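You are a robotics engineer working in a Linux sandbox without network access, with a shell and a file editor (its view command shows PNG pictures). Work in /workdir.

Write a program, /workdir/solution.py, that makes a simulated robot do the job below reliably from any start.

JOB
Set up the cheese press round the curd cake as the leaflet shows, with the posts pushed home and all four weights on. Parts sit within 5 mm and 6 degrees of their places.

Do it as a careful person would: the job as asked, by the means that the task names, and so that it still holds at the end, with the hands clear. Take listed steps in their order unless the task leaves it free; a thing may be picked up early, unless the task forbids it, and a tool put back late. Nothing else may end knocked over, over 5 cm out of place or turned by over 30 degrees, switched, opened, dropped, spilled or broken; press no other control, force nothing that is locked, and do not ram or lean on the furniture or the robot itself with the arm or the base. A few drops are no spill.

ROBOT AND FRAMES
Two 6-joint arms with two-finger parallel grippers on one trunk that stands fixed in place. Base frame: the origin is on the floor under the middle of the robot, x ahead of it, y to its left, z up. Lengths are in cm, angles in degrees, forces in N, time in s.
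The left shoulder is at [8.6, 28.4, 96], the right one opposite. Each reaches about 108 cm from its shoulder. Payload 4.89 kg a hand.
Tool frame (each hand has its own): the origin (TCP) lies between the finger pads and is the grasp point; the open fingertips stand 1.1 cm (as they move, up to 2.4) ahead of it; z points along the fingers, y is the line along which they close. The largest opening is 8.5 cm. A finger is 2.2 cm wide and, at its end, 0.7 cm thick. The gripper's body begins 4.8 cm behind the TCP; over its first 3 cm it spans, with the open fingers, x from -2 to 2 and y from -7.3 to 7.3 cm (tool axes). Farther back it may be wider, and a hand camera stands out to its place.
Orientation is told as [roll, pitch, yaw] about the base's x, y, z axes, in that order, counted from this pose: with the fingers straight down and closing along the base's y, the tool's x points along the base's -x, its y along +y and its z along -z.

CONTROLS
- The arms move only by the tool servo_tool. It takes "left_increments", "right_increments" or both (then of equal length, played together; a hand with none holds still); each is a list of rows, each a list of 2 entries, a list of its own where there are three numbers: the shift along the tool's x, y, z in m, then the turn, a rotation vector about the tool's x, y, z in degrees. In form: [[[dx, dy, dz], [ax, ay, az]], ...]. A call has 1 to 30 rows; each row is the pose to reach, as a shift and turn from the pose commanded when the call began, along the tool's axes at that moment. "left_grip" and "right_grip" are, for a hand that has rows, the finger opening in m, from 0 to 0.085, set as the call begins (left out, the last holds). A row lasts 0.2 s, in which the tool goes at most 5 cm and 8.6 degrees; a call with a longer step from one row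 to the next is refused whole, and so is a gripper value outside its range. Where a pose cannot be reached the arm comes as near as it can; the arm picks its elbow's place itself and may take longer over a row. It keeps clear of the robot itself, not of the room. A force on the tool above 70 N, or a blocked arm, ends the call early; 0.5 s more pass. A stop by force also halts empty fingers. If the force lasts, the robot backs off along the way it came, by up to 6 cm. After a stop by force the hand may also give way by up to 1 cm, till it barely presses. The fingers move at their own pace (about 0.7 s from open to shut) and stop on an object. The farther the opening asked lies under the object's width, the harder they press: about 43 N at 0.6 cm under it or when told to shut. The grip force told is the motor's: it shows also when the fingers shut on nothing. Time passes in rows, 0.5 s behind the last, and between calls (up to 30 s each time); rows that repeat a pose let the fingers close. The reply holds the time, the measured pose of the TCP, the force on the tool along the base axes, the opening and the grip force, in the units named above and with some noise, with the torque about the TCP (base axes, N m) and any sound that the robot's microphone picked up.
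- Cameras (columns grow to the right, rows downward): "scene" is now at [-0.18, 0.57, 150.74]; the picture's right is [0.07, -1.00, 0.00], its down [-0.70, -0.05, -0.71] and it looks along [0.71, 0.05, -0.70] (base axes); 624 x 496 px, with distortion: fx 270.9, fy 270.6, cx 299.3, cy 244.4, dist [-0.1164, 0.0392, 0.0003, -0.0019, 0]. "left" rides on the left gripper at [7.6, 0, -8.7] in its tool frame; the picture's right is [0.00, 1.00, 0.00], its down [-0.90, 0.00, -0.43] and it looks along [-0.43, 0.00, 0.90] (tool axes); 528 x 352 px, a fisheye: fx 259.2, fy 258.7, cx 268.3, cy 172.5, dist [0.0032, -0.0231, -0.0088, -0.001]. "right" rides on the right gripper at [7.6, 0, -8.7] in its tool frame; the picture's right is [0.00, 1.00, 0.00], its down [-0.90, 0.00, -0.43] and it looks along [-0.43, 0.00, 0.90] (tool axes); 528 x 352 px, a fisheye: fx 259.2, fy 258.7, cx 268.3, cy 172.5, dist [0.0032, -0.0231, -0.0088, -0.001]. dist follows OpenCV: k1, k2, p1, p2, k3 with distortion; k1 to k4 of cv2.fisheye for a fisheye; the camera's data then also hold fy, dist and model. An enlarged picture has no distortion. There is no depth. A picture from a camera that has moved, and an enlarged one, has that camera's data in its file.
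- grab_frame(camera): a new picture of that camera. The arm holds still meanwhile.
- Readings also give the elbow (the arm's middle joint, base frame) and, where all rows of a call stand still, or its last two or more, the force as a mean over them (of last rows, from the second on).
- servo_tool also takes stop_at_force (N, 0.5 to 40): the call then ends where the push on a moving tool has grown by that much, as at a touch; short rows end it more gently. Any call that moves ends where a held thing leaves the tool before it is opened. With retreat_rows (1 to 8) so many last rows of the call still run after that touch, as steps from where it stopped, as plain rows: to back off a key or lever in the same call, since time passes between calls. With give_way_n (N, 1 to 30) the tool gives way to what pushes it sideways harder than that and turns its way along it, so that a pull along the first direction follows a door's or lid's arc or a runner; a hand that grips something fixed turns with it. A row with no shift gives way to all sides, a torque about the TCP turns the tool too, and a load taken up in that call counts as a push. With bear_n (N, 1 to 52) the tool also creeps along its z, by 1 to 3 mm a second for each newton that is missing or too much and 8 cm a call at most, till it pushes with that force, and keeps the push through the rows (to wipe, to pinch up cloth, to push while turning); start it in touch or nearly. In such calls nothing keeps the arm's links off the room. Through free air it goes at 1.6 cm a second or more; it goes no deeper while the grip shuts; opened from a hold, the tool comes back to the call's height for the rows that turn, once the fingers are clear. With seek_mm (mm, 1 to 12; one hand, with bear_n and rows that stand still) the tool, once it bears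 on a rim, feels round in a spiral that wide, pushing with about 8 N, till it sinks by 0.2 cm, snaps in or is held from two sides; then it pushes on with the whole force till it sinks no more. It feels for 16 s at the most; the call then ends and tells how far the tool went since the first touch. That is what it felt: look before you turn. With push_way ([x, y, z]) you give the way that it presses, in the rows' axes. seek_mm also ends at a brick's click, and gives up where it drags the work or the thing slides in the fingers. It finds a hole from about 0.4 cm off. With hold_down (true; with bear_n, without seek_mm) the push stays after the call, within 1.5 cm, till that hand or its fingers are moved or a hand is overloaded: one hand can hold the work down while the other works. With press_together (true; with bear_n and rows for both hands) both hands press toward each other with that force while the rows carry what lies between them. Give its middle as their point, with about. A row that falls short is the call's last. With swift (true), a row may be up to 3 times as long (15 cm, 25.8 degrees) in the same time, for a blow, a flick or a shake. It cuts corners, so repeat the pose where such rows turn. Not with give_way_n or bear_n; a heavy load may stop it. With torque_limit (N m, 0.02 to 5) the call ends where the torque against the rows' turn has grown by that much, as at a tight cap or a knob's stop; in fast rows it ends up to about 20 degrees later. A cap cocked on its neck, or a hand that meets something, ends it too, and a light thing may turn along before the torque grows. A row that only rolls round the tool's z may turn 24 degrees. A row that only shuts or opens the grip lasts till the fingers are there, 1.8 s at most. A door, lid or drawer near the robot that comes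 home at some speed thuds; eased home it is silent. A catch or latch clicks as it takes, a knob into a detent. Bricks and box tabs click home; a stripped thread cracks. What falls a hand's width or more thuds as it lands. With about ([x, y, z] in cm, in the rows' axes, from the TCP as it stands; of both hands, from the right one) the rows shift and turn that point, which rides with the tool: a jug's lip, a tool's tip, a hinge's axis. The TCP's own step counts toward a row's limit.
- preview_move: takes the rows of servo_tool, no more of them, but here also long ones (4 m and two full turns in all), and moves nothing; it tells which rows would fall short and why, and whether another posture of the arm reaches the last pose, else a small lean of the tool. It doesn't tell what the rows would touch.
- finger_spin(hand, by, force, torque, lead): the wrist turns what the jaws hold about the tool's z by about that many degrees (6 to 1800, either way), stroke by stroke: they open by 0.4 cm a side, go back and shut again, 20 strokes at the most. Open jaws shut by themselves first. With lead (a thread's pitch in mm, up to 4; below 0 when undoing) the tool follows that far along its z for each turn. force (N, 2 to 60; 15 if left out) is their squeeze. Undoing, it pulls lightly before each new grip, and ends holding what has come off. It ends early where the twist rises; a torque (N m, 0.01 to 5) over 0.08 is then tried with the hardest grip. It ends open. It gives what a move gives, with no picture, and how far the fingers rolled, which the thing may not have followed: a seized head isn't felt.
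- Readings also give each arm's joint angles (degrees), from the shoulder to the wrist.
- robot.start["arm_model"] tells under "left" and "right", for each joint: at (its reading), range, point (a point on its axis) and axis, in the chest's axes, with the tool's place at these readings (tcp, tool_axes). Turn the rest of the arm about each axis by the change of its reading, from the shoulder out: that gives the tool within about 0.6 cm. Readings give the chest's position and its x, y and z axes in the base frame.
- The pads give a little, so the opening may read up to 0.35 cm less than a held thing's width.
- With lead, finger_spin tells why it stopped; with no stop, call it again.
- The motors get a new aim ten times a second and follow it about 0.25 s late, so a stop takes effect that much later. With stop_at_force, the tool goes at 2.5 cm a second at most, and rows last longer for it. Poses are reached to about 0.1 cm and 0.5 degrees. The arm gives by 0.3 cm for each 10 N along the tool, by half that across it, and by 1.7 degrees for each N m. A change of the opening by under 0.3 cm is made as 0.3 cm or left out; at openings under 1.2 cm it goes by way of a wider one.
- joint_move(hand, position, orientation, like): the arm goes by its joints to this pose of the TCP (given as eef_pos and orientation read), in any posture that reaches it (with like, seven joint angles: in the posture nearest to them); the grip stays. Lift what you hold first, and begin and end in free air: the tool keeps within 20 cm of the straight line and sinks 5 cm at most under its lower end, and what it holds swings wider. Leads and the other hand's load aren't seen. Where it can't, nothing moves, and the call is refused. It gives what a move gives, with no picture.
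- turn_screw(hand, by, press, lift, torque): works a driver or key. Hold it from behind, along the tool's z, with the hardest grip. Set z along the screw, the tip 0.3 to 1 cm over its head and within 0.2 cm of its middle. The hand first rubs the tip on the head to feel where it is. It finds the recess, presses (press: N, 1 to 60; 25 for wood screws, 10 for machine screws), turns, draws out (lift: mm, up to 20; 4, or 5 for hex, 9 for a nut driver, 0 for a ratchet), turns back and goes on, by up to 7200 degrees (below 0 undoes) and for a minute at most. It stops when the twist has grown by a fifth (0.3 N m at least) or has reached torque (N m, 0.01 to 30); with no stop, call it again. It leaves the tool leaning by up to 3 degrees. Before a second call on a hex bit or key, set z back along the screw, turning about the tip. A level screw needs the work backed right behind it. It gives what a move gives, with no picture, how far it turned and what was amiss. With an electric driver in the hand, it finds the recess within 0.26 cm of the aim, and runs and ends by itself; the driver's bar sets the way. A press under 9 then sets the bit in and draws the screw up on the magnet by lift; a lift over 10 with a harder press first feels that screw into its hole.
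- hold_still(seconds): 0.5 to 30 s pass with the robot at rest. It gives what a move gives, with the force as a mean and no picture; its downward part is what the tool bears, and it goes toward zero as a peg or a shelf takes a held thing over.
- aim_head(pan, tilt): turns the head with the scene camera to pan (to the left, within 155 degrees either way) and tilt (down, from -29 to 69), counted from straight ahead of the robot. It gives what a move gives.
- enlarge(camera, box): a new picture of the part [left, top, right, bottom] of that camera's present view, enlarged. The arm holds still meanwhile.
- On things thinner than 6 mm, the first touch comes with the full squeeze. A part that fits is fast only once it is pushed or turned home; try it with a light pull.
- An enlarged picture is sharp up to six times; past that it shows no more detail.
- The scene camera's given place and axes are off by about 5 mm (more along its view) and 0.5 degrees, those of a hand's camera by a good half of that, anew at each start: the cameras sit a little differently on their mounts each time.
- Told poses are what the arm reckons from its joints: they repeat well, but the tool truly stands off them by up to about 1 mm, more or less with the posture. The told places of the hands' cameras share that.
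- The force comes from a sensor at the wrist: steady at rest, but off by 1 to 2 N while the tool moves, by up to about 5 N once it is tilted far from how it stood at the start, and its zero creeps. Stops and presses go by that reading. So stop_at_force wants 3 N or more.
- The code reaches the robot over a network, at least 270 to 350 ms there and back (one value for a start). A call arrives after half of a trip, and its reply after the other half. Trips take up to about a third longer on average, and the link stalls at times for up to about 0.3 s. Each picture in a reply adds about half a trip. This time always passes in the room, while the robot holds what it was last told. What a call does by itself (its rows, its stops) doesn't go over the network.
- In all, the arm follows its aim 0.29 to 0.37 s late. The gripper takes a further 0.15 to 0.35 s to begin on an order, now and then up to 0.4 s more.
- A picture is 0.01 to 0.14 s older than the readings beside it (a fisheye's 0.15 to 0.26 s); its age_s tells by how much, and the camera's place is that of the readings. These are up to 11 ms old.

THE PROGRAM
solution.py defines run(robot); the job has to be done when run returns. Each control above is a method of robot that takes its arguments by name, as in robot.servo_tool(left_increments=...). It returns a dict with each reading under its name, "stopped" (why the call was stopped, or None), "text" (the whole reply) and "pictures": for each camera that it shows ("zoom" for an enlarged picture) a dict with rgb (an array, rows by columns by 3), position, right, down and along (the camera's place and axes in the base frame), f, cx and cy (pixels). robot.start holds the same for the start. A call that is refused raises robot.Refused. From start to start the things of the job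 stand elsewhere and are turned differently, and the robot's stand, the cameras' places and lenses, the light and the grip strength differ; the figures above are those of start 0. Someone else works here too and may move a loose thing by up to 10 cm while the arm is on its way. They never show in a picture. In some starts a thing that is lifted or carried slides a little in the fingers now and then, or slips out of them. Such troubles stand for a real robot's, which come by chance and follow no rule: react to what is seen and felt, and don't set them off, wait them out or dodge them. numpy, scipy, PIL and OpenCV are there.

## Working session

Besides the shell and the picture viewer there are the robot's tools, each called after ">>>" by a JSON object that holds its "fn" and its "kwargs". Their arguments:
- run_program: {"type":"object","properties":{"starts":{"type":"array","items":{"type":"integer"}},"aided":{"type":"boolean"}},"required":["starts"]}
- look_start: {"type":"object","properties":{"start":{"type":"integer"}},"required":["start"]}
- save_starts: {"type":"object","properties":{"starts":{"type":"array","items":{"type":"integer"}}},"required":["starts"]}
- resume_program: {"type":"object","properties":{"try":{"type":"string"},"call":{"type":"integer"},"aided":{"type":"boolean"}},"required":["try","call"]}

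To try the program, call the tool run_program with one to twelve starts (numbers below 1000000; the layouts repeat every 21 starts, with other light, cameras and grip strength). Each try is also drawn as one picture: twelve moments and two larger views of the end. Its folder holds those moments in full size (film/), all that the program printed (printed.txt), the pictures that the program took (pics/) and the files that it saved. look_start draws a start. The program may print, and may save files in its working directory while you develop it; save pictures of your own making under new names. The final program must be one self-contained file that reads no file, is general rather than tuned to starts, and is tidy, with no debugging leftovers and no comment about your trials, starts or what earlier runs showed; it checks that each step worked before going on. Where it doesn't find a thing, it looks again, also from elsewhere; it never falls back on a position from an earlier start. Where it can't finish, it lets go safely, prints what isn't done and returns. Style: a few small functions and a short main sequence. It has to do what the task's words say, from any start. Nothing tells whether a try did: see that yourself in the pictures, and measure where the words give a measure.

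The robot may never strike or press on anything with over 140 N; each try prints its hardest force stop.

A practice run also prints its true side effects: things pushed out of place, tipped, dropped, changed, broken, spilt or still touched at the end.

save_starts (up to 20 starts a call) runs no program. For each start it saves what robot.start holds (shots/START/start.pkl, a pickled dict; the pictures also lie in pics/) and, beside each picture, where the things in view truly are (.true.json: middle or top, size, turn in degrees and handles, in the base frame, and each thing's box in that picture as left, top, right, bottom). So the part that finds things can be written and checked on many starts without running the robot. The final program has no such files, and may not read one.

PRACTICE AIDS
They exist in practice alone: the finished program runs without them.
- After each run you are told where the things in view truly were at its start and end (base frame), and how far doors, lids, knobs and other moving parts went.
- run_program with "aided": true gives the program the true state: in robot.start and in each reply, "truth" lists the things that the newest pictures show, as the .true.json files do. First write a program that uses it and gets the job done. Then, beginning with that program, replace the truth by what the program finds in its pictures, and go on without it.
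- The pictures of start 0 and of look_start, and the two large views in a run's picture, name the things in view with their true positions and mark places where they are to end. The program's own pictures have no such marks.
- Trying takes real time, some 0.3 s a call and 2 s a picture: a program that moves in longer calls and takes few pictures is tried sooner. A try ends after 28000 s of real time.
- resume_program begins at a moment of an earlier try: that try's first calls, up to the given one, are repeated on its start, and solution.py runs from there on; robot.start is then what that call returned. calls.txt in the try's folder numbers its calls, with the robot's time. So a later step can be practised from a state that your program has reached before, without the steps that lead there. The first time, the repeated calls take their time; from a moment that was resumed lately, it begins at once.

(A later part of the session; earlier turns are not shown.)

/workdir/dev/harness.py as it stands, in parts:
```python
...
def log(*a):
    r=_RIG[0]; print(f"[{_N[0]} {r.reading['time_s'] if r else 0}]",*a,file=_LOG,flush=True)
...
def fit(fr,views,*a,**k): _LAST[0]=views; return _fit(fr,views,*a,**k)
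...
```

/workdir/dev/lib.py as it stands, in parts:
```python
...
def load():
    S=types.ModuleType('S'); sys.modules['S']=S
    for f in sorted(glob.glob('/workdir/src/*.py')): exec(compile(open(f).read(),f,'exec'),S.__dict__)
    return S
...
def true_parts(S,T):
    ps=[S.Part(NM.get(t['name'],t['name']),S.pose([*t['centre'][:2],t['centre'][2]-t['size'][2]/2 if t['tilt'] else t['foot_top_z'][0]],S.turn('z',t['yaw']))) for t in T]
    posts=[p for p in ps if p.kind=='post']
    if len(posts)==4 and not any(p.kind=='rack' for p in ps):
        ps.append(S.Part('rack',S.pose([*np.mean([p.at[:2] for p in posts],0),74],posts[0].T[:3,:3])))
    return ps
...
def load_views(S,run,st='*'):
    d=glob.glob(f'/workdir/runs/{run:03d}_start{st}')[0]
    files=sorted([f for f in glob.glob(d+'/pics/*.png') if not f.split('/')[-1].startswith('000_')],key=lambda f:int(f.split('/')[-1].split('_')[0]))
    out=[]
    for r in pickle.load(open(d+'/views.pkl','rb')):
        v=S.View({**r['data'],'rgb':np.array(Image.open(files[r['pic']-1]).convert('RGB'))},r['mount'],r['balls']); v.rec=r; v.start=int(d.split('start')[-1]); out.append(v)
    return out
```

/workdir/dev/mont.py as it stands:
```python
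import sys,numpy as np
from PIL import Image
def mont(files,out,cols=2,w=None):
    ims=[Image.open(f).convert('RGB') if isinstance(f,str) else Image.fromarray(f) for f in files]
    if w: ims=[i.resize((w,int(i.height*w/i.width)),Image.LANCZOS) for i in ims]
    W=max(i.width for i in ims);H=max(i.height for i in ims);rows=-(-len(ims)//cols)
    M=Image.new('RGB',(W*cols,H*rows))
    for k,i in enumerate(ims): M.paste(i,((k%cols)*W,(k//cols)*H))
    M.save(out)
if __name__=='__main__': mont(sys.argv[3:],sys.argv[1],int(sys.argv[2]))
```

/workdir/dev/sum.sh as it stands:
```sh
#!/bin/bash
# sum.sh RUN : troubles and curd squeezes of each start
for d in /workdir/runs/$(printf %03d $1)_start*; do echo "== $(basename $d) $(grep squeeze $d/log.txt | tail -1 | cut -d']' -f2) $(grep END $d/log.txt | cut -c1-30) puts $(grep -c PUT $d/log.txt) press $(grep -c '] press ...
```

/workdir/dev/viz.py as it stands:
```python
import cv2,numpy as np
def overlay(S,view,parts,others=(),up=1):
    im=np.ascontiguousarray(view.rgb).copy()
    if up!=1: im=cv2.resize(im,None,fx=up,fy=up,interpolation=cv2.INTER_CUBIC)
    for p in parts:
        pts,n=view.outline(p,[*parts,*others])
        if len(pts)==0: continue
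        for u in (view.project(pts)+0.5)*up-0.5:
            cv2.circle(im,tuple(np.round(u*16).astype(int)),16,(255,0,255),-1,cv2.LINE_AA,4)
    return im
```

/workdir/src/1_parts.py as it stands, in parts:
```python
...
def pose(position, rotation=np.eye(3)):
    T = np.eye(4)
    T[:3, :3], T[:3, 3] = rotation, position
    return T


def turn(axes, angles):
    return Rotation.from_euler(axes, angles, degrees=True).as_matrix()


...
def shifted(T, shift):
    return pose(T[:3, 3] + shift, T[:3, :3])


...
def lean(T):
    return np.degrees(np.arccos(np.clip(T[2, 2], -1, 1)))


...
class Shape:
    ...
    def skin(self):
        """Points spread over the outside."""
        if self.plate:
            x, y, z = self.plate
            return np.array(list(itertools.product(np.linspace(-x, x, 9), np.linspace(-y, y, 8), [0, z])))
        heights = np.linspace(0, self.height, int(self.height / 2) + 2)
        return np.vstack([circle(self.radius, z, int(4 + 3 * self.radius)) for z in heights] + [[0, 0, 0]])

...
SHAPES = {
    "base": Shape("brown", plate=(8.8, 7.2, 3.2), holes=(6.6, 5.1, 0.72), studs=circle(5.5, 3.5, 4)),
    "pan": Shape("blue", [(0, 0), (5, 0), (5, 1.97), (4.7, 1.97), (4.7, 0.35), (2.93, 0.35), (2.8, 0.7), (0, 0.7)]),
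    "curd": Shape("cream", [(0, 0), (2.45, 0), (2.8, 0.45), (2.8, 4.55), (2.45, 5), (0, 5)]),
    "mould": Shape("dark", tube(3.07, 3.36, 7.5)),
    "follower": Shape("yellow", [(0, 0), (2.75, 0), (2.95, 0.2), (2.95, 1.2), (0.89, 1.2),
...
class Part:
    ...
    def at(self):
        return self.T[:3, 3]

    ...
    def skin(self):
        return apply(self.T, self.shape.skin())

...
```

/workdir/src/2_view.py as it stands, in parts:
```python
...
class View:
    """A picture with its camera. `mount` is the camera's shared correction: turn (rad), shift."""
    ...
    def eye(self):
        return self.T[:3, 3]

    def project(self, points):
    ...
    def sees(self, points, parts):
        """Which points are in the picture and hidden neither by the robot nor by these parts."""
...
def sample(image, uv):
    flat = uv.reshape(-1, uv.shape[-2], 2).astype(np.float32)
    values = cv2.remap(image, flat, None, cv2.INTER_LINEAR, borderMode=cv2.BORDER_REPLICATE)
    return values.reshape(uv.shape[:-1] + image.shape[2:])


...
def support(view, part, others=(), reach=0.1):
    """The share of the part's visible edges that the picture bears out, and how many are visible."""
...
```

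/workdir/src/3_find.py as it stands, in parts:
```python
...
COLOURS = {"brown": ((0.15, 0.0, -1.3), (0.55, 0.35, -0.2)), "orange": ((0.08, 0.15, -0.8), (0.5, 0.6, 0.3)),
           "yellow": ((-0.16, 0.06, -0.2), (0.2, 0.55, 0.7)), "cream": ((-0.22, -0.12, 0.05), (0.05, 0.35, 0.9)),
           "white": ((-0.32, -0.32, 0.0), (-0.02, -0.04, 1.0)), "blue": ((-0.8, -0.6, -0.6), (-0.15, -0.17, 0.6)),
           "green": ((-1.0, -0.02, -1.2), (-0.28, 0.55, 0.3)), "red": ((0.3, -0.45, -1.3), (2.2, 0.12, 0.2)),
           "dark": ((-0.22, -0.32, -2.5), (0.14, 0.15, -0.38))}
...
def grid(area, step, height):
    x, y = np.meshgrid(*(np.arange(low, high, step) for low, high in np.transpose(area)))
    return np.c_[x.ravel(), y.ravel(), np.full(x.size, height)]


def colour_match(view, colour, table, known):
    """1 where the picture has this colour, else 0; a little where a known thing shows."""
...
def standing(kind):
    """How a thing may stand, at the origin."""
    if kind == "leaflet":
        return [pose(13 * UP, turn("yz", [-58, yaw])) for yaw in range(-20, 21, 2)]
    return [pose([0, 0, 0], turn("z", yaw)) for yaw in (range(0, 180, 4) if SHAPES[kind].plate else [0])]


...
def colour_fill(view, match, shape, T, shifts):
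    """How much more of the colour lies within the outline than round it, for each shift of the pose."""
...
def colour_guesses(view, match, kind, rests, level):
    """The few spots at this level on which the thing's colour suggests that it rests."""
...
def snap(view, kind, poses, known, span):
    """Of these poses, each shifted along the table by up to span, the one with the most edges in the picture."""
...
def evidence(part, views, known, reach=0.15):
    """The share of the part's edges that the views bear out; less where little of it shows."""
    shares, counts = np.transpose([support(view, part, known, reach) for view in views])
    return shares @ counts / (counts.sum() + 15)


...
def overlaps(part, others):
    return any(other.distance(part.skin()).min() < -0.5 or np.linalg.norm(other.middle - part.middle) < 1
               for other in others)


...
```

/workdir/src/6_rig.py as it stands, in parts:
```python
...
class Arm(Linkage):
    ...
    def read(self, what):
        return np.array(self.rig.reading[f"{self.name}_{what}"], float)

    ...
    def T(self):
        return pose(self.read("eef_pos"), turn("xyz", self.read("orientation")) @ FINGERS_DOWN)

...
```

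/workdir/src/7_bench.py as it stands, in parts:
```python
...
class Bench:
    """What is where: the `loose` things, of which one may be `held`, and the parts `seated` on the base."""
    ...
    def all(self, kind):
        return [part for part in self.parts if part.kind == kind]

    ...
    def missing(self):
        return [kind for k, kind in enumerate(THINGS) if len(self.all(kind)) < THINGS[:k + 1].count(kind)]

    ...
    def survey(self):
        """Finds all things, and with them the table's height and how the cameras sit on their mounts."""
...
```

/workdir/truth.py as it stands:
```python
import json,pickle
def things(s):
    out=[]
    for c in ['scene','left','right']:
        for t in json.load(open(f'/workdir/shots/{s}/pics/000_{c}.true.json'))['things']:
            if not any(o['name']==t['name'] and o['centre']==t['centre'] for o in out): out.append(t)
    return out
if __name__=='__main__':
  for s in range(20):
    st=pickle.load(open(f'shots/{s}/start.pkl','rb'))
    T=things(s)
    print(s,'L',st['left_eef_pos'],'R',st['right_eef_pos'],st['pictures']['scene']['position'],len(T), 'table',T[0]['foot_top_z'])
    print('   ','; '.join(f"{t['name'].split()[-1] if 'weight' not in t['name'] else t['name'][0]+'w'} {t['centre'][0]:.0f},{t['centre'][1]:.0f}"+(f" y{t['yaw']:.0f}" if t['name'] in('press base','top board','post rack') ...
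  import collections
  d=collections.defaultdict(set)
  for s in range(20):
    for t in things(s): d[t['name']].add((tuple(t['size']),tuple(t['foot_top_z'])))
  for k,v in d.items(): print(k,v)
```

```bash
cd /workdir; dev/sum.sh 34 170 | head -70; grep -E "sought \{\}|table" runs/034_start12/log.txt | sed 's/np.float64//g' | cut -c1-900; cat dev/show.py dev/crop.py
```

```text
== 034_start12  squeeze 4.52 0.02 [422 1404.4] END cpu 987.39038 puts 1 press 3
[44 159.3] sought {'least': 0.75} [] MISSING ['curd'] 13
[54 201.6] TROUBLE the pan is not where it was seen
[66 227.7] sought {'least': 0.75} [('pan', [75.1, 19.9, 75.0], 0, 0.94)] MISSING ['curd'] 16
[104 325.6] sought {'least': 0.75} [] MISSING ['curd'] 13
[132 437.7] sought {'least': 0.75} [] MISSING ['curd'] 41
[132 437.7] sought {'heights': (0, 1.5, 3.2, 4.5), 'loose': 8} [] MISSING ['curd'] 163
[132 437.7] TROUBLE the curd was not found
[139 470.9] sought {'least': 0.75} [] MISSING ['curd'] 13
[167 582.2] sought {'least': 0.75} [] MISSING ['curd'] 41
[199 665.7] TROUBLE the fingers did not close on the curd
[210 683.9] sought {'least': 0.75} [] MISSING ['curd'] 13
[238 795.0] sought {'least': 0.75} [] MISSING ['curd'] 39
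[268 876.0] TROUBLE the fingers did not close on the curd
[279 894.4] sought {'least': 0.75} [] MISSING ['curd'] 13
[307 1006.1] sought {'least': 0.75} [] MISSING ['curd'] 43
[307 1006.1] sought {'heights': (0, 1.5, 3.2, 4.5), 'loose': 8} [] MISSING ['curd'] 168
[307 1006.1] TROUBLE the curd was not found
[314 1039.3] sought {'least': 0.75} [] MISSING ['curd'] 13
[342 1151.2] sought {'least': 0.75} [] MISSING ['curd'] 44
[342 1151.2] sought {'heights': (0, 1.5, 3.2, 4.5), 'loose': 8} [] MISSING ['curd'] 171
[342 1151.2] TROUBLE the curd was not found
[349 1184.4] sought {'least': 0.75} [] MISSING ['curd'] 15
[377 1298.5] sought {'least': 0.75} [] MISSING ['curd'] 47
[411 1386.1] TROUBLE the fingers did not close on the curd
[412 1390.1] TROUBLE the curd could not be put in its place
== 034_start13  squeeze 4.95 2.2 [596 1376.0] END cpu 163.38754 puts 14 press 42
== 034_start16  squeeze 5.02 2.12 [631 1435.3] END cpu 179.21241 puts 15 press 44
== 034_start18  squeeze 5.04 2.0 [774 1670.4] END cpu 374.28747 puts 14 press 58
[128 334.3] TROUBLE the curd does not sit in its place
[290 657.3] TROUBLE the follower does not go down into its place
[423 926.5] TROUBLE the block does not go down into its place
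[515 1091.5] TROUBLE the block does not go down into its place
[521 1095.6] sought {'least': 0.75} [] MISSING ['rack'] 5
[542 1139.6] sought {'least': 0.75} [('rack', [89.8, 34.8, 76.4], 0, 0.83)] MISSING [] 8
[605 1253.4] TROUBLE the block does not go down into its place
[677 1404.2] TROUBLE the post is not where it was seen
[689 1431.5] sought {'least': 0.75} [('post', [85.8, 33.2, 84.5], 0, 0.89)] MISSING [] 0
[694 1452.5] TROUBLE the post is not where it was seen
[706 1479.5] sought {'least': 0.75} [('post', [85.8, 33.2, 84.5], 0, 0.88)] MISSING [] 0
[711 1500.0] TROUBLE the post is not where it was seen
[723 1527.2] sought {'least': 0.75} [('post', [85.8, 33.2, 84.5], 0, 0.87)] MISSING [] 0
[728 1547.8] TROUBLE the post is not where it was seen
[740 1574.9] sought {'least': 0.75} [('post', [85.8, 33.2, 84.5], 0, 0.88)] MISSING [] 0
[745 1595.5] TROUBLE the post is not where it was seen
[757 1622.5] sought {'least': 0.75} [('post', [85.8, 33.2, 84.5], 0, 0.87)] MISSING [] 0
[762 1643.0] TROUBLE the post is not where it was seen
[763 1648.0] TROUBLE the post could not be put in its place
== 034_start23  squeeze 5.04 2.25 [633 1480.0] END cpu 167.90696 puts 14 press 42
[582 1362.4] TROUBLE the small weight is not where it was seen
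[594 1388.3] sought {'least': 0.75} [('small weight', [80.0, -42.7, 75.0], 0, 0.91)] MISSING [] 3
== 034_start40  squeeze 4.9 2.5 [635 1430.0] END cpu 168.57080 puts 14 press 42
[11 14.2] sought {} [('leaflet', [110.1, 0.7, 86.6], 59, 0.89), ('base', [82.2, 0.0, 75.6], 0, 0.94), ('rack', [90.0, 31.6, 76.3], 0, 0.94), ('post', [87.3, 28.3, 84.5], 0, 0.91), ('post', [93.3, 29.0, 84.5], 0, 0.89), ('post', [86.7, 34.3, 84.5], 0, 0.83), ('post', [92.6, 34.9, 84.5], 0, 0.82), ('board', [83.8, -24.6, 80.1], 0, 0.97), ('pan', [66.3, 19.9, 75.0], 0, 0.97), ('block', [69.4, -12.6, 76.4], 0, 0.92), ('small weight', [75.1, -42.4, 74.9], 0, 0.9), ('small weight', [66.7, -42.0, 74.9], 0, 0.9), ('mould', [75.3, 31.2, 77.5], 0, 0.88), ('large weight', [66.7, -27.6, 75.2], 0, 0.93), ('large weight', [101.2, -40.8, 75.4], 0, 0.89), ('follower', [66.8, 5.3, 75.8], 0, 0.89), ('saucer', [86.7, 17.7, 74.4], 0, 0.87)] MISSING ['curd'] 32
[37 125.1] sought {} [('leaflet', [108.0, -0.6, 87.5], 59, 0.78), ('post', [92.5, 28.4, 84.4], 0, 0.95), ('post', [91.9, 34.3, 84.4], 0, 0.93), ('post', [85.9, 33.7, 84.4], 0, 0.92), ('post', [86.5, 27.7, 84.4], 0, 0.9), ('saucer', [86.0, 17.1, 74.4], 0, 0.97)] MISSING ['curd'] 59
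[37 125.1] table 73.99299248706771 [array([-0.22,  0.11, -0.  , -0.06, -0.08, -0.55]), array([-0.21,  0.3 , -0.24, -0.04, -0.13, -0.43]), array([-0.16,  0.27, -0.17,  0.02,  0.17, -0.37])]
from lib import *
# show.py run start idx... : views with the program's belief drawn in
S=load(); vs=load_views(S,int(sys.argv[1]),sys.argv[2]); ims=[]
for i in map(int,sys.argv[3:]):
    v=vs[i]; ps=[S.Part(k,T) for k,T in (v.rec.get('after') or v.rec['parts'] or [])]
    im=overlay(S,v,ps); cv2.putText(im,f"{i} {v.rec['camera']} {v.rec['tag'][:30]}",(5,18),0,.55,(255,255,0),2); ims.append(im)
mont(ims,'pics/m.png',min(3,len(ims)),480)
from lib import *
# crop.py run start kind idx... : crops round the part of that kind nearest to the base axis, plain above and with outline below
S=load(); vs=load_views(S,int(sys.argv[1]),sys.argv[2]); kind=sys.argv[3]; A=[];B=[]
for i in map(int,sys.argv[4:]):
    v=vs[i]; ps=[S.Part(k,T) for k,T in v.rec['parts']]
    tools=[t[0][:3,3] for t in v.rec['tools'].values()]
    p=min((p for p in ps if p.kind==kind),key=lambda p:min(np.linalg.norm(p.middle-t) for t in tools))
    c=v.project(p.middle); h=v.pixels_per_cm(p.middle)*(max(p.shape.extent,p.shape.height/2)*1.5+.5); up=170/h
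    for L,im in ((A,cv2.resize(v.rgb,None,fx=up,fy=up,interpolation=cv2.INTER_CUBIC)),(B,overlay(S,v,[p],ps,up))):
        im=cv2.copyMakeBorder(im,200,200,200,200,0); x,y=(c*up+200).astype(int); L.append(im[max(y-170,0):y+170,max(x-170,0):x+170])
mont(A+B,'pics/m.png',len(A))
```

```bash
cd /workdir && grep "look" runs/034_start12/log.txt | head -12 | cut -c1-80; python3 dev/show.py 34 12 0 3 4 5 9 10
```

```text
[9 14.2]    look 0 scene overview<survey 951
[10 14.2]    look 1 scene overview<survey 1083
[11 14.2]    look 2 scene overview<survey 950
[13 49.9]    look 3 left tour<survey 385
[17 63.1]    look 4 left tour<survey 277
[19 66.8]    look 5 left tour<survey 253
[25 89.3]    look 6 right tour<survey 383
[29 102.5]    look 7 right tour<survey 278
[31 106.4]    look 8 right tour<survey 253
[36 125.1]    look 9 left side_views<survey 272
[37 125.1]    look 10 right side_views<survey 187
[40 159.3]    look 11 scene overview<take_stock 955
```

View /workdir/pics/m.png

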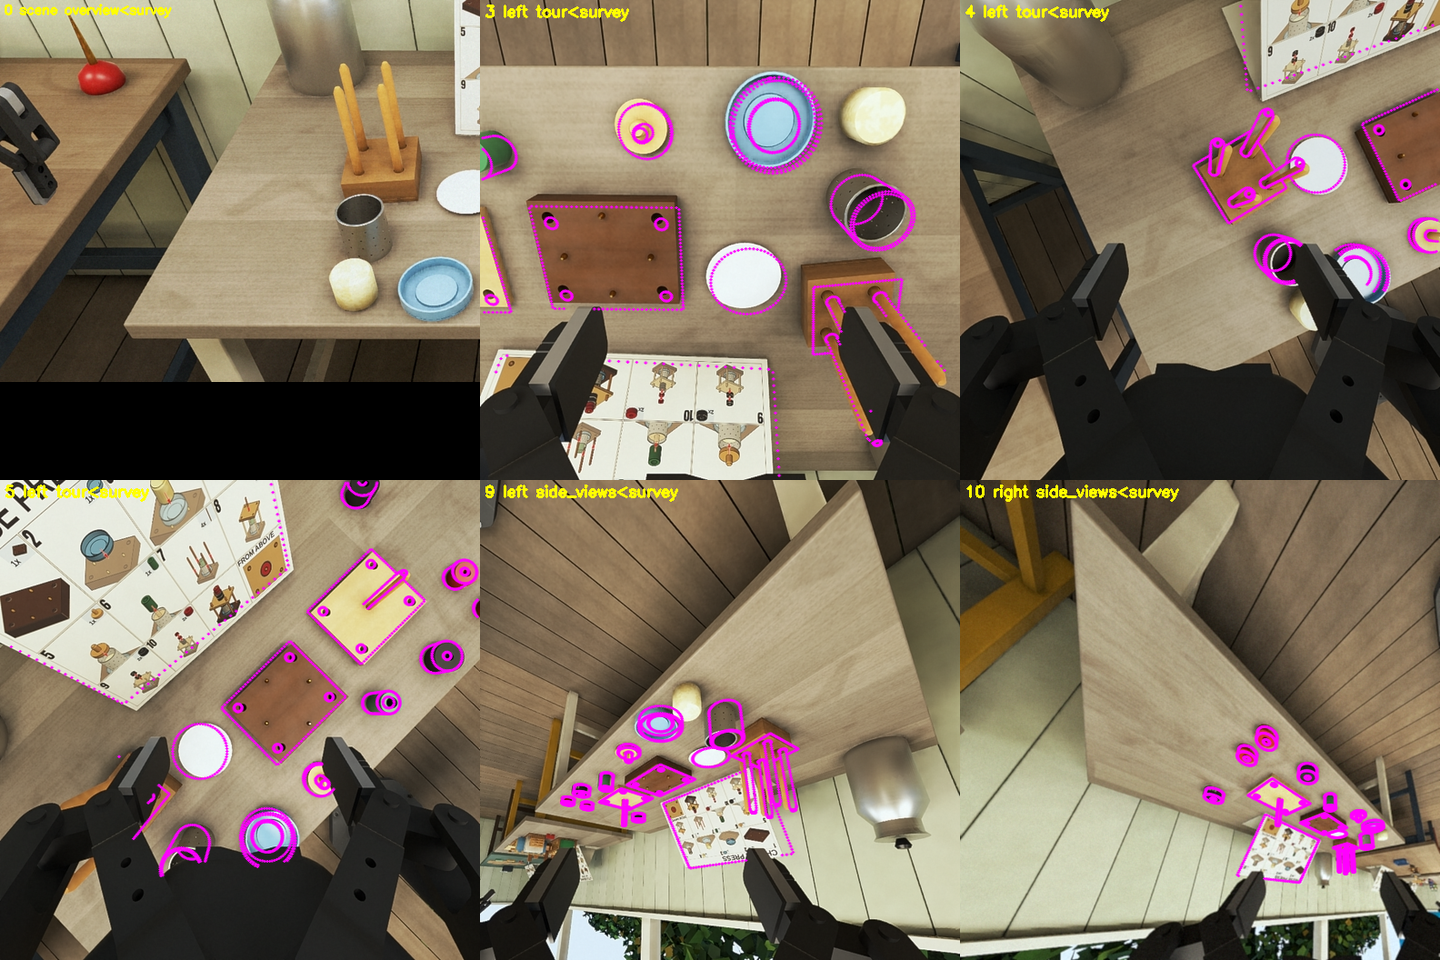

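```bash
cd /workdir && cat > dev/t4.py <<'E'
from lib import *
S=load(); vs=load_views(S,34,12)
known=[S.Part(k,T) for k,T in vs[11].rec['parts']]
for v in vs[:11]: v.mount=vs[11+{'scene':0,'left':3,'right':4}[v.rec['camera']]].mount
true=S.Part('curd',S.pose([64.9,30,74]))
print('true ev',S.evidence(true,vs[:11],known),[np.round(S.support(v,true,known,.15),2).tolist() for v in vs[:11]])
for i in (0,3,9):
    v=vs[i]; m=S.colour_match(v,'cream',74,known)
    image = np.log(cv2.GaussianBlur(v.rgb, (0, 0), 0.8) + 8.0) @ [[1, 0, 1 / 3], [-1, 1, 1 / 3], [0, -1, 1 / 3]]
    spots = S.grid(S.WORK_AREA + [[8, 8], [-10, -8]], 2.0, 74)
    tab=np.median(S.sample(image, v.project(spots[v.sees(spots, ())])), axis=0)
    sk=true.skin(); c=S.sample(image-tab,v.project(sk-.2*(sk-sk.mean(0))))
    print(i,np.percentile(c,[10,50,90],axis=0).T.round(2).tolist(),'fill',S.colour_fill(v,m,true.shape,true.T,np.zeros((1,3))))
    for spot in S.colour_guesses(v,m,'curd',S.standing('curd'),74):
        p=S.Part('curd',S.snap(v,'curd',[S.shifted(T,spot) for T in S.standing('curd')],known,2.47)); a=p.at.copy()
        S.fit({p:(5,5,.5,.45)},vs[:11],known,(0.6,.4,.3,.2))
        print('  ',spot,a,p.at,round(S.lean(p.T),1),S.evidence(p,vs[:11],known),S.colour_fill(v,m,p.shape,p.T,np.zeros((1,3))),S.overlaps(p,known))
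E
python3 dev/t4.py
```

```text
true ev 0.937007874015748 [[1.0, 94.0], [1.0, 26.0], [0.0, 0.0], [0.98, 86.0], [0.95, 43.0], [0.0, 0.0], [0.0, 0.0], [0.0, 0.0], [0.9, 69.0], [0.95, 94.0], [0.99, 81.0]]
0 [[-0.11, -0.09, -0.0], [-0.16, -0.05, 0.22], [0.07, 0.35, 0.41]] fill [0.48]
   [62.65 37.84 74.  ] [62.68 35.37 74.  ] [62.48 35.16 73.6 ] 3.5 0.346 [0.28] False
   [83.11 53.57 74.  ] [83.13 53.29 74.  ] [83.36 53.41 74.09] 2.0 0.3252032520325203 [0.64] False
   [62.65 43.35 74.  ] [60.18 45.24 74.  ] [60.35 45.08 73.91] 3.1 0.3652694610778443 [0.37] False
   [62.65 48.07 74.  ] [62.37 45.91 74.  ] [62.51 45.68 73.56] 2.2 0.28125 [0.5] False
3 [[-0.14, -0.13, -0.07], [-0.15, -0.07, 0.1], [0.28, 0.53, 0.57]] fill [0.49]
   [62.65 11.88 74.  ] [62.99 10.03 74.  ] [62.82  9.8  73.78] 3.7 0.3848531684698609 [0.69] False
   [ 90.97 -11.72  74.  ] [93.18 -9.51 74.  ] [92.95 -9.23 73.97] 2.9 0.3357771260997067 [0.27] False
   [82.32 42.56 74.  ] [82.34 40.71 74.  ] [82.48 41.01 74.04] 4.5 0.352 [0.47] False
   [73.67 16.6  74.  ] [73.07 18.49 74.  ] [73.17 18.39 74.38] 3.1 0.3083832335329341 [0.52] False
9 [[-0.12, -0.09, 0.01], [-0.15, -0.01, 0.18], [-0.01, 0.35, 0.45]] fill [0.42]
   [82.32 56.72 74.  ] [81.72 57.06 74.  ] [81.98 57.1  73.93] 3.3 0.4297082228116711 [0.77] False
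   [61.87  0.87 74.  ] [61.27 -0.36 74.  ] [61.07 -0.6  73.97] 4.4 0.255863539445629 [0.61] False
   [ 61.87 -10.93  74.  ] [ 62.2  -10.29  74.  ] [ 62.18 -10.41  73.94] 1.0 0.2311178247734139 [0.56] False
   [62.65 49.64 74.  ] [60.81 49.04 74.  ] [60.91 48.98 73.82] 3.0 0.34049079754601225 [0.52] False
```

```bash
cd /workdir && grep -E "sought \{\}|table" runs/034_start18/log.txt | sed 's/np.float64//g' | cut -c1-900;  grep -E "STEP|SEATED|TROUBLE|\] press|close_look" runs/034_start18/log.txt | sed 's/np.float64//g; s/  */ /g' | cut -c1-170 | head -42
```

```text
[11 14.6] sought {} [('leaflet', [119.9, -4.4, 87.3], 57, 0.86), ('base', [95.7, -1.1, 76.1], 0, 0.85), ('rack', [91.7, 34.9, 76.4], 0, 0.91), ('post', [93.3, 31.0, 84.6], 0, 0.78), ('post', [95.6, 36.5, 84.6], 0, 0.62), ('board', [84.1, -46.3, 80.7], 0, 0.87), ('pan', [69.1, 22.2, 75.4], 0, 0.97), ('block', [67.9, -36.0, 76.6], 0, 0.91), ('small weight', [66.3, -28.0, 75.0], 0, 0.93), ('small weight', [74.3, -16.8, 75.1], 0, 0.94), ('mould', [81.3, -2.2, 77.9], 0, 0.92), ('large weight', [89.7, -18.4, 75.5], 0, 0.93), ('large weight', [77.1, -26.3, 75.5], 0, 0.93), ('follower', [71.7, -4.6, 75.9], 0, 0.9), ('curd', [76.9, 9.5, 76.9], 2, 0.86), ('saucer', [88.2, 17.3, 74.5], 0, 0.79)] MISSING ['post', 'post'] 28
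[37 126.0] sought {} [('leaflet', [116.4, -4.4, 87.6], 59, 0.75), ('base', [93.8, -0.9, 75.8], 0, 0.76), ('rack', [89.8, 34.8, 76.4], 0, 0.82), ('post', [88.2, 38.7, 84.5], 0, 0.82), ('post', [85.9, 33.2, 84.5], 0, 0.78), ('post', [91.4, 30.8, 84.5], 0, 0.77), ('post', [93.7, 36.4, 84.5], 0, 0.67), ('board', [82.3, -45.6, 80.6], 0, 0.7), ('block', [66.0, -35.3, 77.1], 0, 0.72), ('small weight', [63.5, -27.8, 74.9], 0, 0.79), ('small weight', [72.2, -16.4, 75.5], 0, 0.77), ('mould', [79.2, -1.9, 77.9], 0, 0.75), ('large weight', [87.4, -17.9, 75.7], 0, 0.76), ('large weight', [75.0, -25.7, 75.9], 0, 0.75), ('follower', [70.0, -4.4, 76.1], 0, 0.78), ('curd', [75.2, 9.5, 77.0], 1, 0.77), ('saucer', [86.2, 17.2, 74.6], 0, 0.81)] MISSING [] 187
[37 126.0] table 74.13874824755776 [array([ 0.39,  0.52,  0.36, -0.48,  0.38, -0.74]), array([-0.3 ,  0.84, -0.3 , -0.43, -0.14, -0.4 ]), array([-0.93, -0.41,  0.01,  0.63, -0.55, -0.2 ])]
[44 160.4] STEP pan [67.88 22.29 74.14] right 39 
[48 177.0] look 16 right close_look<approach 363
[48 177.0] close_look pan [0.05 0.17 0.01] pan ev75
[52 185.5] look 17 right close_look<take 123
[52 185.5] close_look pan [0.03 0.06 0.02] pan ev69
[61 199.8] press pan [0.45 0.24 0.35] lean [-0.21 -2.57] 0.77 [(0.89, 206), (0.64, 215), (0.98, 81)] pan ev78 off [0.45 0.28]
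[65 210.1] press pan [0.44 0.27 0.34] lean [-0.74 -0.57] 0.86 [(0.9, 226), (0.85, 214), (1.0, 38)] pan ev87 off [-0.03 -0.02]
[72 223.3] press pan [ 0.02 -0.01 0.05] lean [ 0.04 -0.21] 0.91 [(0.95, 237), (0.88, 173), (0.98, 107)] pan ev92 off [0.03 0.01]
[72 223.3] SEATED pan [0.03 0.01 0.05] 0.2
[82 242.0] STEP curd [75.24 9.51 74.47] left 39 
[87 262.5] look 32 left close_look<approach 363
[87 262.5] close_look curd [-0.11 0.37 -0.01] curd ev81
[90 269.3] look 33 left close_look<take 185
[90 269.3] close_look curd [-0.18 0.05 -0.01] curd ev52
[114 305.7] press curd [ 0.25 -0.14 -0.54] lean [-0.19 1.34] 0.65 [(0.57, 51), (0.97, 73), (0.49, 59)] curd ev67 off [ 0.22 -0.16]
[119 315.0] press curd [ 0.14 -0.19 0.12] lean [ 0.27 -1.53] 0.65 [(0.6, 55), (0.56, 75), (0.97, 61)] curd ev66 off [-0.05 -0.11]
[128 334.3] press curd [ 0.43 -0.06 -0.04] lean [ 0.33 -0.32] 0.72 [(0.97, 64), (0.8, 83), (0.61, 94)] curd ev75 off [ 0.67 -0.06]
[128 334.3] TROUBLE the curd does not sit in its place
[140 368.2] STEP curd [94.51 -0.99 77.96] right 39 
[144 383.8] look 48 right close_look<approach 470
[144 383.8] close_look curd [0.14 0.08 0. ] curd ev49
[148 392.1] look 49 right close_look<take 246
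[148 392.1] close_look curd [ 0.22 -0.28 0.01] curd ev47
[170 423.9] press curd [-0. 0.39 0.16] lean [0.14 0.12] 0.85 [(0.95, 60), (0.96, 55)] curd ev85 off [0.18 0.35]
[174 428.9] press curd [-0.05 0.43 0.13] lean [0.16 0.04] 0.87 [(0.98, 55), (1.0, 55)] curd ev86 off [0.16 0.02]
[180 441.0] press curd [-0.06 0.02 0.16] lean [ 0.17 -0.04] 0.88 [(0.94, 84), (1.0, 64)] curd ev87 off [0.09 0.08]
[180 441.0] SEATED curd [-0.03 0.09 0.15] 0.2
[190 459.8] STEP mould [79.16 -1.94 74.11] left 39 
[195 480.5] look 64 left close_look<approach 338
[195 480.5] close_look mould [-0.28 0.32 -0.04] mould ev89
[198 487.5] look 65 left close_look<take 186
[198 487.5] close_look mould [ 0.09 0.09 -0.07] mould ev90
[206 499.9] press mould [ 0.13 -0.22 0.13] lean [0.45 0.31] 0.84 [(0.96, 184), (0.88, 138), (0.7, 104)] mould ev86 off [ 0.29 -0.21]
[212 507.8] press mould [ 0.49 -0.19 0.15] lean [0.55 0.36] 0.85 [(1.0, 182), (0.88, 139), (0.69, 109)] mould ev91 off [0.47 0.02]
[220 528.6] press mould [ 0.25 -0.04 -0.03] lean [0.81 0.08] 0.81 [(0.8, 128), (0.75, 170), (0.96, 161)] mould ev85 off [ 0.26 -0.06]
[220 528.6] SEATED mould [ 0.01 -0.04 0.01] 0.8
[231 555.5] STEP follower [69.96 -4.42 74.31] left 39 
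[235 570.5] look 80 left close_look<approach 617
[235 570.5] close_look follower [-0.68 0.06 0. ] follower ev53
[238 577.2] look 81 left close_look<take 337
[238 577.2] close_look follower [-0.19 0.16 -0.01] follower ev71
[245 588.7] press follower [-0.17 0.13 -0.14] lean [-0.11 0.2 ] 0.87 [(0.97, 73), (0.93, 111)] follower ev87 off [0.16 0.18]
```

```bash
cd /workdir; cat truth.py; for d in runs/015_* runs/016_* runs/027_* runs/028_* runs/034_*; do echo -n "$(basename $d):$(grep -c '<survey' $d/log.txt) "; done; echo; cat > dev/t5.py <<'E'
from lib import *
import re
S=load()
for d in sorted(glob.glob('runs/01[56]_*')+glob.glob('runs/02[78]_*')+glob.glob('runs/034_*')):
    st=int(d.split('start')[1]); L=open(d+'/log.txt').read()
    tp=true_parts(S,things(st%21)); b=[p for p in tp if p.kind=='base'][0]
    m=re.search(r"'base', \[([\d.-]+), ([\d.-]+)",L); t=re.search(r'table.*',L)
    print(st,len(tp),m and (np.array([float(m[1]),float(m[2])])-b.at[:2]).round(1),t and re.sub(r'array|\s+',' ',t[0])[-48:],end=' | ')
E
python3 dev/t5.py
```

```text
import json,pickle
def things(s):
    out=[]
    for c in ['scene','left','right']:
        for t in json.load(open(f'/workdir/shots/{s}/pics/000_{c}.true.json'))['things']:
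            if not any(o['name']==t['name'] and o['centre']==t['centre'] for o in out): out.append(t)
    return out
if __name__=='__main__':
  for s in range(20):
    st=pickle.load(open(f'shots/{s}/start.pkl','rb'))
    T=things(s)
    print(s,'L',st['left_eef_pos'],'R',st['right_eef_pos'],st['pictures']['scene']['position'],len(T), 'table',T[0]['foot_top_z'])
    print('   ','; '.join(f"{t['name'].split()[-1] if 'weight' not in t['name'] else t['name'][0]+'w'} {t['centre'][0]:.0f},{t['centre'][1]:.0f}"+(f" y{t['yaw']:.0f}" if t['name'] in('press base','top board','post rack') else '') for t in T))
  import collections
  d=collections.defaultdict(set)
  for s in range(20):
    for t in things(s): d[t['name']].add((tuple(t['size']),tuple(t['foot_top_z'])))
  for k,v in d.items(): print(k,v)
015_start2:11 015_start3:11 015_start5:11 015_start6:11 016_start0:11 016_start10:11 016_start14:11 016_start15:11 016_start17:11 016_start19:11 016_start4:11 016_start7:11 027_start0:11 027_start10:11 028_start1:11 028_start11:11 028_start17:11 028_start4:11 028_start8:11 028_start9:11 034_start12:11 034_start13:11 034_start16:11 034_start18:11 034_start23:11 034_start40:11 
2 16 None ),  ([ 0.42, -0.07, -0.34, 0.07, -0.39, -0.5 ])] | 3 16 None 02]),  ([ 0.38, 0.15, -0.21, 0.06, 0.33, 0.07])] | 5 16 None 19]),  ([-0.15, 0.01, 0. , 0.11, -0.41, -0.61])] | 6 16 None 1]),  ([-0.62, 0.22, -0.02, 0.04, -0.32, -0. ])] | 0 16 None -0.43]),  ([0.06, 0. , 0.45, 0.48, 0.26, 0.09])] | 10 16 None 1]),  ([-0.11, 0.22, -0.36, 0.1 , 0.13, -0.17])] | 14 17 None 2]),  ([ 0.11, -0.45, 0.97, 0.07, 0.13, -0.49])] | 15 16 None 9]),  ([-0.39, 0.04, -0.46, -0.06, 0.36, 0.17])] | 17 16 None 0.2 ]),  ([-0.3 , 0.08, 0.34, 0.16, 0.09, 0. ])] | 19 16 None ]),  ([-0.16, -0.19, 0.04, -0.47, -0.21, 0.06])] | 4 16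 None ]),  ([-0.45, -0.19, -0.05, 0.21, -0.41, 0.4 ])] | 7 16 None ]),  ([ 0.03, -0.31, -0.1 , 0.63, 0.2 , -0.99])] | 0 16 [0.  0.6] .43]),  ([ 0.06, -0. , 0.46, 0.49, 0.26, 0.06])] | 10 16 [0.6 0.6] 7]),  ([-0.1 , 0.25, -0.34, 0.05, 0.12, -0.22])] | 1 16 [-0.1  0.5] 02]),  ([ 0.01, 0.09, -0.19, 0.26, 0.15, 0.24])] | 11 16 [0.4 0.5] 45]),  ([-0.03, 0.11, 0.02, 0.16, 0.13, -0.44])] | 17 16 [0.7 0.4] 22]),  ([-0.32, 0.1 , 0.34, 0.14, 0.07, -0.05])] | 4 16 [ 0.3 -0.1] ]),  ([-0.46, -0.19, -0.03, 0.22, -0.41, 0.29])] | 8 16 [-0.1  0.1] ]),  ([-0.26, -0.11, -0.23, 0.31, -0.47, 0.23])] | 9 16 [0.4 0.2] ]),  ([-0.04, 0.15, -0.22, -0.1 , 0.28, -0.07])] | 12 16 [0.6 0.5] 3]),  ([-0.16, 0.27, -0.17, 0.02, 0.17, -0.37])] | 13 16 [ 0.6 -1.2] ),  ([-0.26, -0.54, -0.14, -0.1 , 0.04, -0.37])] | 16 17 [-0.4 -0.5] ]),  ([ 0.56, -0.23, -0.61, -0.08, 0.68, 0.14])] | 18 16 [2.2 0.1] ]),  ([-0.93, -0.41, 0.01, 0.63, -0.55, -0.2 ])] | 23 16 [-1.2  0.3]  ]),  ([ 0.2 , 0.04, -0.09, 0.17, -0.36, 1.63])] | 40 16 [0.9 0. ] ]),  ([-0.24, 0.28, -0.1 , -0.63, 0.11, -0.11])] | 
```

```bash
cd /workdir && cat >> dev/lib.py <<'E'
SURVEYS=[(int(d[5:8]),int(d.split('start')[1])) for d in sorted(glob.glob('runs/015_*')+glob.glob('runs/016_start1[459]')+glob.glob('runs/016_start7')+glob.glob('runs/02[78]_*')+glob.glob('runs/034_*'))]
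def survey_views(S,run,st,final=True):
    d=f'/workdir/runs/{run:03d}_start{st}'
    files=sorted([f for f in glob.glob(d+'/pics/*.png') if not f.split('/')[-1].startswith('000_')],key=lambda f:int(f.split('/')[-1].split('_')[0]))
    R=pickle.load(open(d+'/views.pkl','rb')); out=[]
    mounts={c:(next(r['mount'] for r in R[11:] if r['camera']==c) if final else np.zeros(6)) for c in ('left','right','scene')}
    for r in R[:11]:
        v=S.View({**r['data'],'rgb':np.array(Image.open(files[r['pic']-1]).convert('RGB'))},mounts[r['camera']],r['balls']); v.rec=r; out.append(v)
    return out,mounts
E
cat > dev/t6.py <<'E'
from lib import *
import collections
S=load(); D=collections.defaultdict(list)
for run,st in SURVEYS:
    if st==18: continue
    vs,_=survey_views(S,run,st); tp=true_parts(S,things(st%21))
    for v in vs:
        image = np.log(cv2.GaussianBlur(v.rgb, (0, 0), 0.8) + 8.0) @ [[1, 0, 1 / 3], [-1, 1, 1 / 3], [0, -1, 1 / 3]]
        spots = S.grid(S.WORK_AREA + [[8, 8], [-10, -8]], 2.0, 74); spots=spots[v.sees(spots,())]
        image-=np.median(S.sample(image, v.project(spots)), axis=0)
        free=spots[v.sees(spots+[0,0,.1],tp)]
        D['table'].append((st,v.rec['camera'],S.sample(image,v.project(free))))
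        for p in tp:
            if p.kind=='leaflet': continue
            sk=p.skin(); pts=sk-.2*(sk-sk.mean(0)); seen=v.sees(pts,[q for q in tp if q is not p])
            if seen.mean()>.9: D[p.kind].append((st,v.rec['camera'],S.sample(image,v.project(pts))))
pickle.dump(dict(D),open('dev/colours.pkl','wb'))
for k,L in D.items():
    c=np.vstack([x[2] for x in L]); line=f"{k:13s} {np.percentile(c,[3,15,50,85,97],axis=0).T.round(2).tolist()}"
    if k!='table':
        lo,hi=S.COLOURS[S.SHAPES[k].colour]; f=[((x[2]>lo)&(x[2]<hi)).all(1).mean() for x in L]; t=[((x[2]>lo)&(x[2]<hi)).all(1).mean() for x in D['table']]
        line+=f" fill {np.percentile(f,[0,5,50]).round(2)} table {np.percentile(t,[50,100]).round(2)}"
    print(line)
E
python3 dev/t6.py
```

```text
table         [[-0.08, -0.02, -0.0, 0.03, 0.08], [-0.11, -0.04, -0.01, 0.02, 0.06], [-0.45, -0.15, 0.02, 0.12, 0.27]]
pan           [[-0.54, -0.48, -0.37, -0.24, -0.15], [-0.43, -0.37, -0.31, -0.24, -0.18], [-0.42, -0.24, 0.04, 0.25, 0.4]] fill [0.33 0.73 1.  ] table [0.   0.05]
curd          [[-0.13, -0.11, -0.07, -0.02, 0.06], [-0.13, -0.08, 0.02, 0.16, 0.26], [-0.27, 0.1, 0.32, 0.42, 0.49]] fill [0.37 0.59 0.86] table [0.4  0.52]
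mould         [[-0.09, -0.05, 0.0, 0.04, 0.07], [-0.13, -0.07, 0.0, 0.05, 0.08], [-1.44, -1.08, -0.48, -0.27, 0.12]] fill [0.07 0.3  0.77] table [0.04 0.15]
base          [[0.23, 0.26, 0.29, 0.32, 0.35], [0.11, 0.14, 0.17, 0.21, 0.26], [-1.2, -0.64, -0.5, -0.4, -0.33]] fill [0.9  0.94 0.97] table [0.   0.02]
follower      [[-0.07, -0.04, -0.01, 0.04, 0.16], [-0.03, 0.03, 0.16, 0.28, 0.38], [-0.32, 0.01, 0.2, 0.3, 0.37]] fill [0.16 0.51 0.76] table [0.01 0.05]
block         [[-0.66, -0.58, -0.49, -0.35, -0.26], [0.05, 0.13, 0.23, 0.28, 0.33], [-1.49, -0.83, -0.52, -0.03, 0.13]] fill [0.38 0.76 0.95] table [0. 0.]
large weight  [[-0.07, -0.05, -0.02, 0.01, 0.05], [-0.14, -0.12, -0.08, -0.03, 0.03], [-1.59, -1.39, -0.93, -0.69, -0.52]] fill [0.41 0.97 1.  ] table [0.04 0.15]
small weight  [[0.31, 0.54, 0.94, 1.22, 1.36], [-0.19, -0.14, -0.07, -0.0, 0.05], [-1.31, -1.01, -0.53, -0.21, 0.01]] fill [0.1  0.81 0.97] table [0.   0.01]
board         [[-0.07, -0.05, -0.02, 0.02, 0.18], [0.01, 0.08, 0.13, 0.21, 0.41], [-0.31, 0.11, 0.23, 0.29, 0.33]] fill [0.09 0.28 0.92] table [0.01 0.05]
saucer        [[-0.14, -0.14, -0.12, -0.07, -0.07], [-0.16, -0.16, -0.14, -0.12, -0.1], [0.27, 0.34, 0.48, 0.53, 0.57]] fill [1. 1. 1.] table [0.07 0.29]
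```

```bash
cd /workdir && cat > dev/stest.py <<'E'
from lib import *
import time
# stest.py [hard] [starts] : offline survey on stored pictures; 'hard' adds camera and light errors
S=load(); args=sys.argv[1:]; hard=[a for a in args if a.startswith('hard')]; only=[int(a) for a in args if a.isdigit()]
cv2.setNumThreads(1)
def one(run,st):
    vs,mounts=survey_views(S,run,st,final=False)
    if hard:
        rng=np.random.default_rng([st,int(hard[0][4:] or 0)])
        for c in mounts:
            k=1 if c=='scene' else .6
            E=S.pose(rng.normal(0,[.3,.3,.6])*k,S.turn('xyz',rng.normal(0,.45*k,3)*[1.5,1,1]))
            gain=np.exp(rng.normal(0,.15)+rng.normal(0,.04,3)); gamma=np.exp(rng.normal(0,.12)); blur=rng.uniform(.3,1.2); noise=rng.uniform(0,4)
            for v in vs:
                if v.rec['camera']==c:
                    v.told=v.told@E
                    v.rgb=np.clip(cv2.GaussianBlur(((v.rgb/140.)**gamma*140*gain).astype(np.float32),(0,0),blur)+rng.normal(0,noise,v.rgb.shape),0,255).astype(np.uint8)
    class A:
        def __init__(s,n): s.name=n; s.T=np.eye(4); s.home=np.zeros(3)
        def __getattr__(s,n): return lambda *a,**k:None
    class R:
        arms=[A('left'),A('right')]
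        def aim_head(s,*a): pass
    R.mounts=mounts
    b=S.Bench(R()); b.overview=lambda:vs[:3]; b.tour=lambda arm:vs[3:6] if arm.name=='left' else vs[6:9]; b.side_views=lambda:vs[9:11]
    t=time.process_time()
    try: b.survey()
    except S.Trouble as e: print(st,'TROUBLE',e); return
    tp=[p for p in true_parts(S,things(st%21)) if p.kind not in('leaflet','saucer')]; errs=[]
    for p in b.parts:
        e=[p.at[:2]-q.at[:2] for q in tp if q.kind==p.kind]
        if e: errs.append((np.linalg.norm(e,axis=1).min().round(2).item(),p.kind))
    ev=[S.evidence(p,vs,b.parts) for p in b.parts if p.kind!='leaflet']
    bad=b.missing() or max(errs)[0]>.4 or np.mean(ev)<.85
    print(st,'BAD' if bad else '',b.missing() or '',max(errs),f"ev {np.mean(ev):.2f} {min(ev):.2f} table {b.table:.2f} {time.process_time()-t:.0f}s",flush=True)
for run,st in SURVEYS:
    if not only or st in only: one(run,st)
E
OMP_NUM_THREADS=1 python3 -m cProfile -o /tmp/p.prof dev/stest.py 13; python3 -c "
import pstats; pstats.Stats('/tmp/p.prof').sort_stats('cumtime').print_stats(32)" | grep -E "src/|method|Gauss|remap" | awk '{print $1,$2,$4,$6,$7,$8,$9}' | sed 's#/workdir/src/##'
```

```text
13 BAD  (0.59, 'curd') ev 0.96 0.93 table 73.88 102s
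444/1 0.007 103.704 {built-in method builtins.exec} 
1 0.002 100.454 7_bench.py:101(survey)   
2 0.001 84.893 7_bench.py:91(find_missing)   
17 0.371 82.941 3_find.py:109(find)   
174 0.898 51.024 2_view.py:117(fit)   
6115 0.336 49.917 2_view.py:102(edge_equations)   
9006 0.500 48.086 2_view.py:67(outline)   
9081 8.914 34.648 2_view.py:49(sees)   
172 8.482 34.465 3_find.py:69(snap)   
5441 5.027 20.890 2_view.py:84(edge_offsets)   
135500 0.659 19.456 1_parts.py:193(distance)   
730879 18.251 18.251 {method 'reduce' of 'numpy.ufunc'
135500 5.649 14.485 1_parts.py:80(distance)   
245 0.011 14.153 3_find.py:92(evidence)   
1775 0.040 14.135 2_view.py:151(support)   
9006 1.994 10.134 1_parts.py:104(edges)   
63581 1.943 8.777 2_view.py:21(project)   
5688 7.505 7.505 {GaussianBlur}   
364274 4.063 4.213 1_parts.py:28(apply)   
36573 0.044 4.058 {method 'max' of 'numpy.ndarray'
113961 1.922 2.755 2_view.py:13(T)   
35338 0.533 2.330 1_parts.py:52(circle)   
578630 2.261 2.261 {method 'astype' of 'numpy.ndarray'
32334 0.584 2.049 1_parts.py:108(line)   
```

```bash
cd /workdir && cat > dev/t7.py <<'E'
from lib import *
D=pickle.load(open('dev/colours.pkl','rb'))
def t(k,lo,hi):
    f=[((x[2]>lo)&(x[2]<hi)).all(1).mean() for x in D[k]]; t=[((x[2]>lo)&(x[2]<hi)).all(1).mean() for x in D['table']]
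    best={}
    for x,v in zip(D[k],f):
        if x[1]=='scene': best[x[0]]=max(best.get(x[0],0),v)
    print(k,lo,hi,f"fill {np.percentile(f,[0,5,50]).round(2)} scene-min {min(best.values()):.2f} table {np.percentile(t,[50,95,100]).round(2)}")
for b in (.05,.12,.16,.2):
  for r in (.05,-.01): t('curd',(-.22,-.2,b),(r,.35,.9))
for b in (-.38,-.3,-.25): t('mould',(-.22,-.32,-2.5),(.14,.15,b))
for g in (.06,.04,.02): t('board',(-.16,g,-.2),(.2,.55,.7)); t('follower',(-.16,g,-.2),(.2,.55,.7))
E
python3 dev/t7.py
```

```text
curd (-0.22, -0.2, 0.05) (0.05, 0.35, 0.9) fill [0.61 0.69 0.9 ] scene-min 0.78 table [0.41 0.5  0.57]
curd (-0.22, -0.2, 0.05) (-0.01, 0.35, 0.9) fill [0.61 0.67 0.88] scene-min 0.78 table [0.31 0.45 0.5 ]
curd (-0.22, -0.2, 0.12) (0.05, 0.35, 0.9) fill [0.   0.59 0.88] scene-min 0.73 table [0.13 0.34 0.45]
curd (-0.22, -0.2, 0.12) (-0.01, 0.35, 0.9) fill [0.   0.59 0.88] scene-min 0.73 table [0.13 0.33 0.45]
curd (-0.22, -0.2, 0.16) (0.05, 0.35, 0.9) fill [0.   0.55 0.84] scene-min 0.71 table [0.05 0.23 0.36]
curd (-0.22, -0.2, 0.16) (-0.01, 0.35, 0.9) fill [0.   0.55 0.84] scene-min 0.71 table [0.04 0.23 0.36]
curd (-0.22, -0.2, 0.2) (0.05, 0.35, 0.9) fill [0.   0.47 0.8 ] scene-min 0.63 table [0.03 0.13 0.25]
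curd (-0.22, -0.2, 0.2) (-0.01, 0.35, 0.9) fill [0.   0.47 0.8 ] scene-min 0.63 table [0.03 0.13 0.25]
mould (-0.22, -0.32, -2.5) (0.14, 0.15, -0.38) fill [0.07 0.3  0.77] scene-min 0.59 table [0.04 0.07 0.15]
mould (-0.22, -0.32, -2.5) (0.14, 0.15, -0.3) fill [0.13 0.55 0.86] scene-min 0.65 table [0.05 0.11 0.17]
mould (-0.22, -0.32, -2.5) (0.14, 0.15, -0.25) fill [0.24 0.75 0.89] scene-min 0.75 table [0.07 0.13 0.2 ]
board (-0.16, 0.06, -0.2) (0.2, 0.55, 0.7) fill [0.09 0.28 0.92] scene-min 0.34 table [0.01 0.03 0.05]
follower (-0.16, 0.06, -0.2) (0.2, 0.55, 0.7) fill [0.16 0.51 0.76] scene-min 0.62 table [0.01 0.03 0.05]
board (-0.16, 0.04, -0.2) (0.2, 0.55, 0.7) fill [0.1  0.53 0.93] scene-min 0.59 table [0.02 0.07 0.09]
follower (-0.16, 0.04, -0.2) (0.2, 0.55, 0.7) fill [0.19 0.57 0.78] scene-min 0.68 table [0.02 0.07 0.09]
board (-0.16, 0.02, -0.2) (0.2, 0.55, 0.7) fill [0.1  0.74 0.94] scene-min 0.78 table [0.09 0.19 0.22]
follower (-0.16, 0.02, -0.2) (0.2, 0.55, 0.7) fill [0.35 0.64 0.81] scene-min 0.70 table [0.09 0.19 0.22]
```

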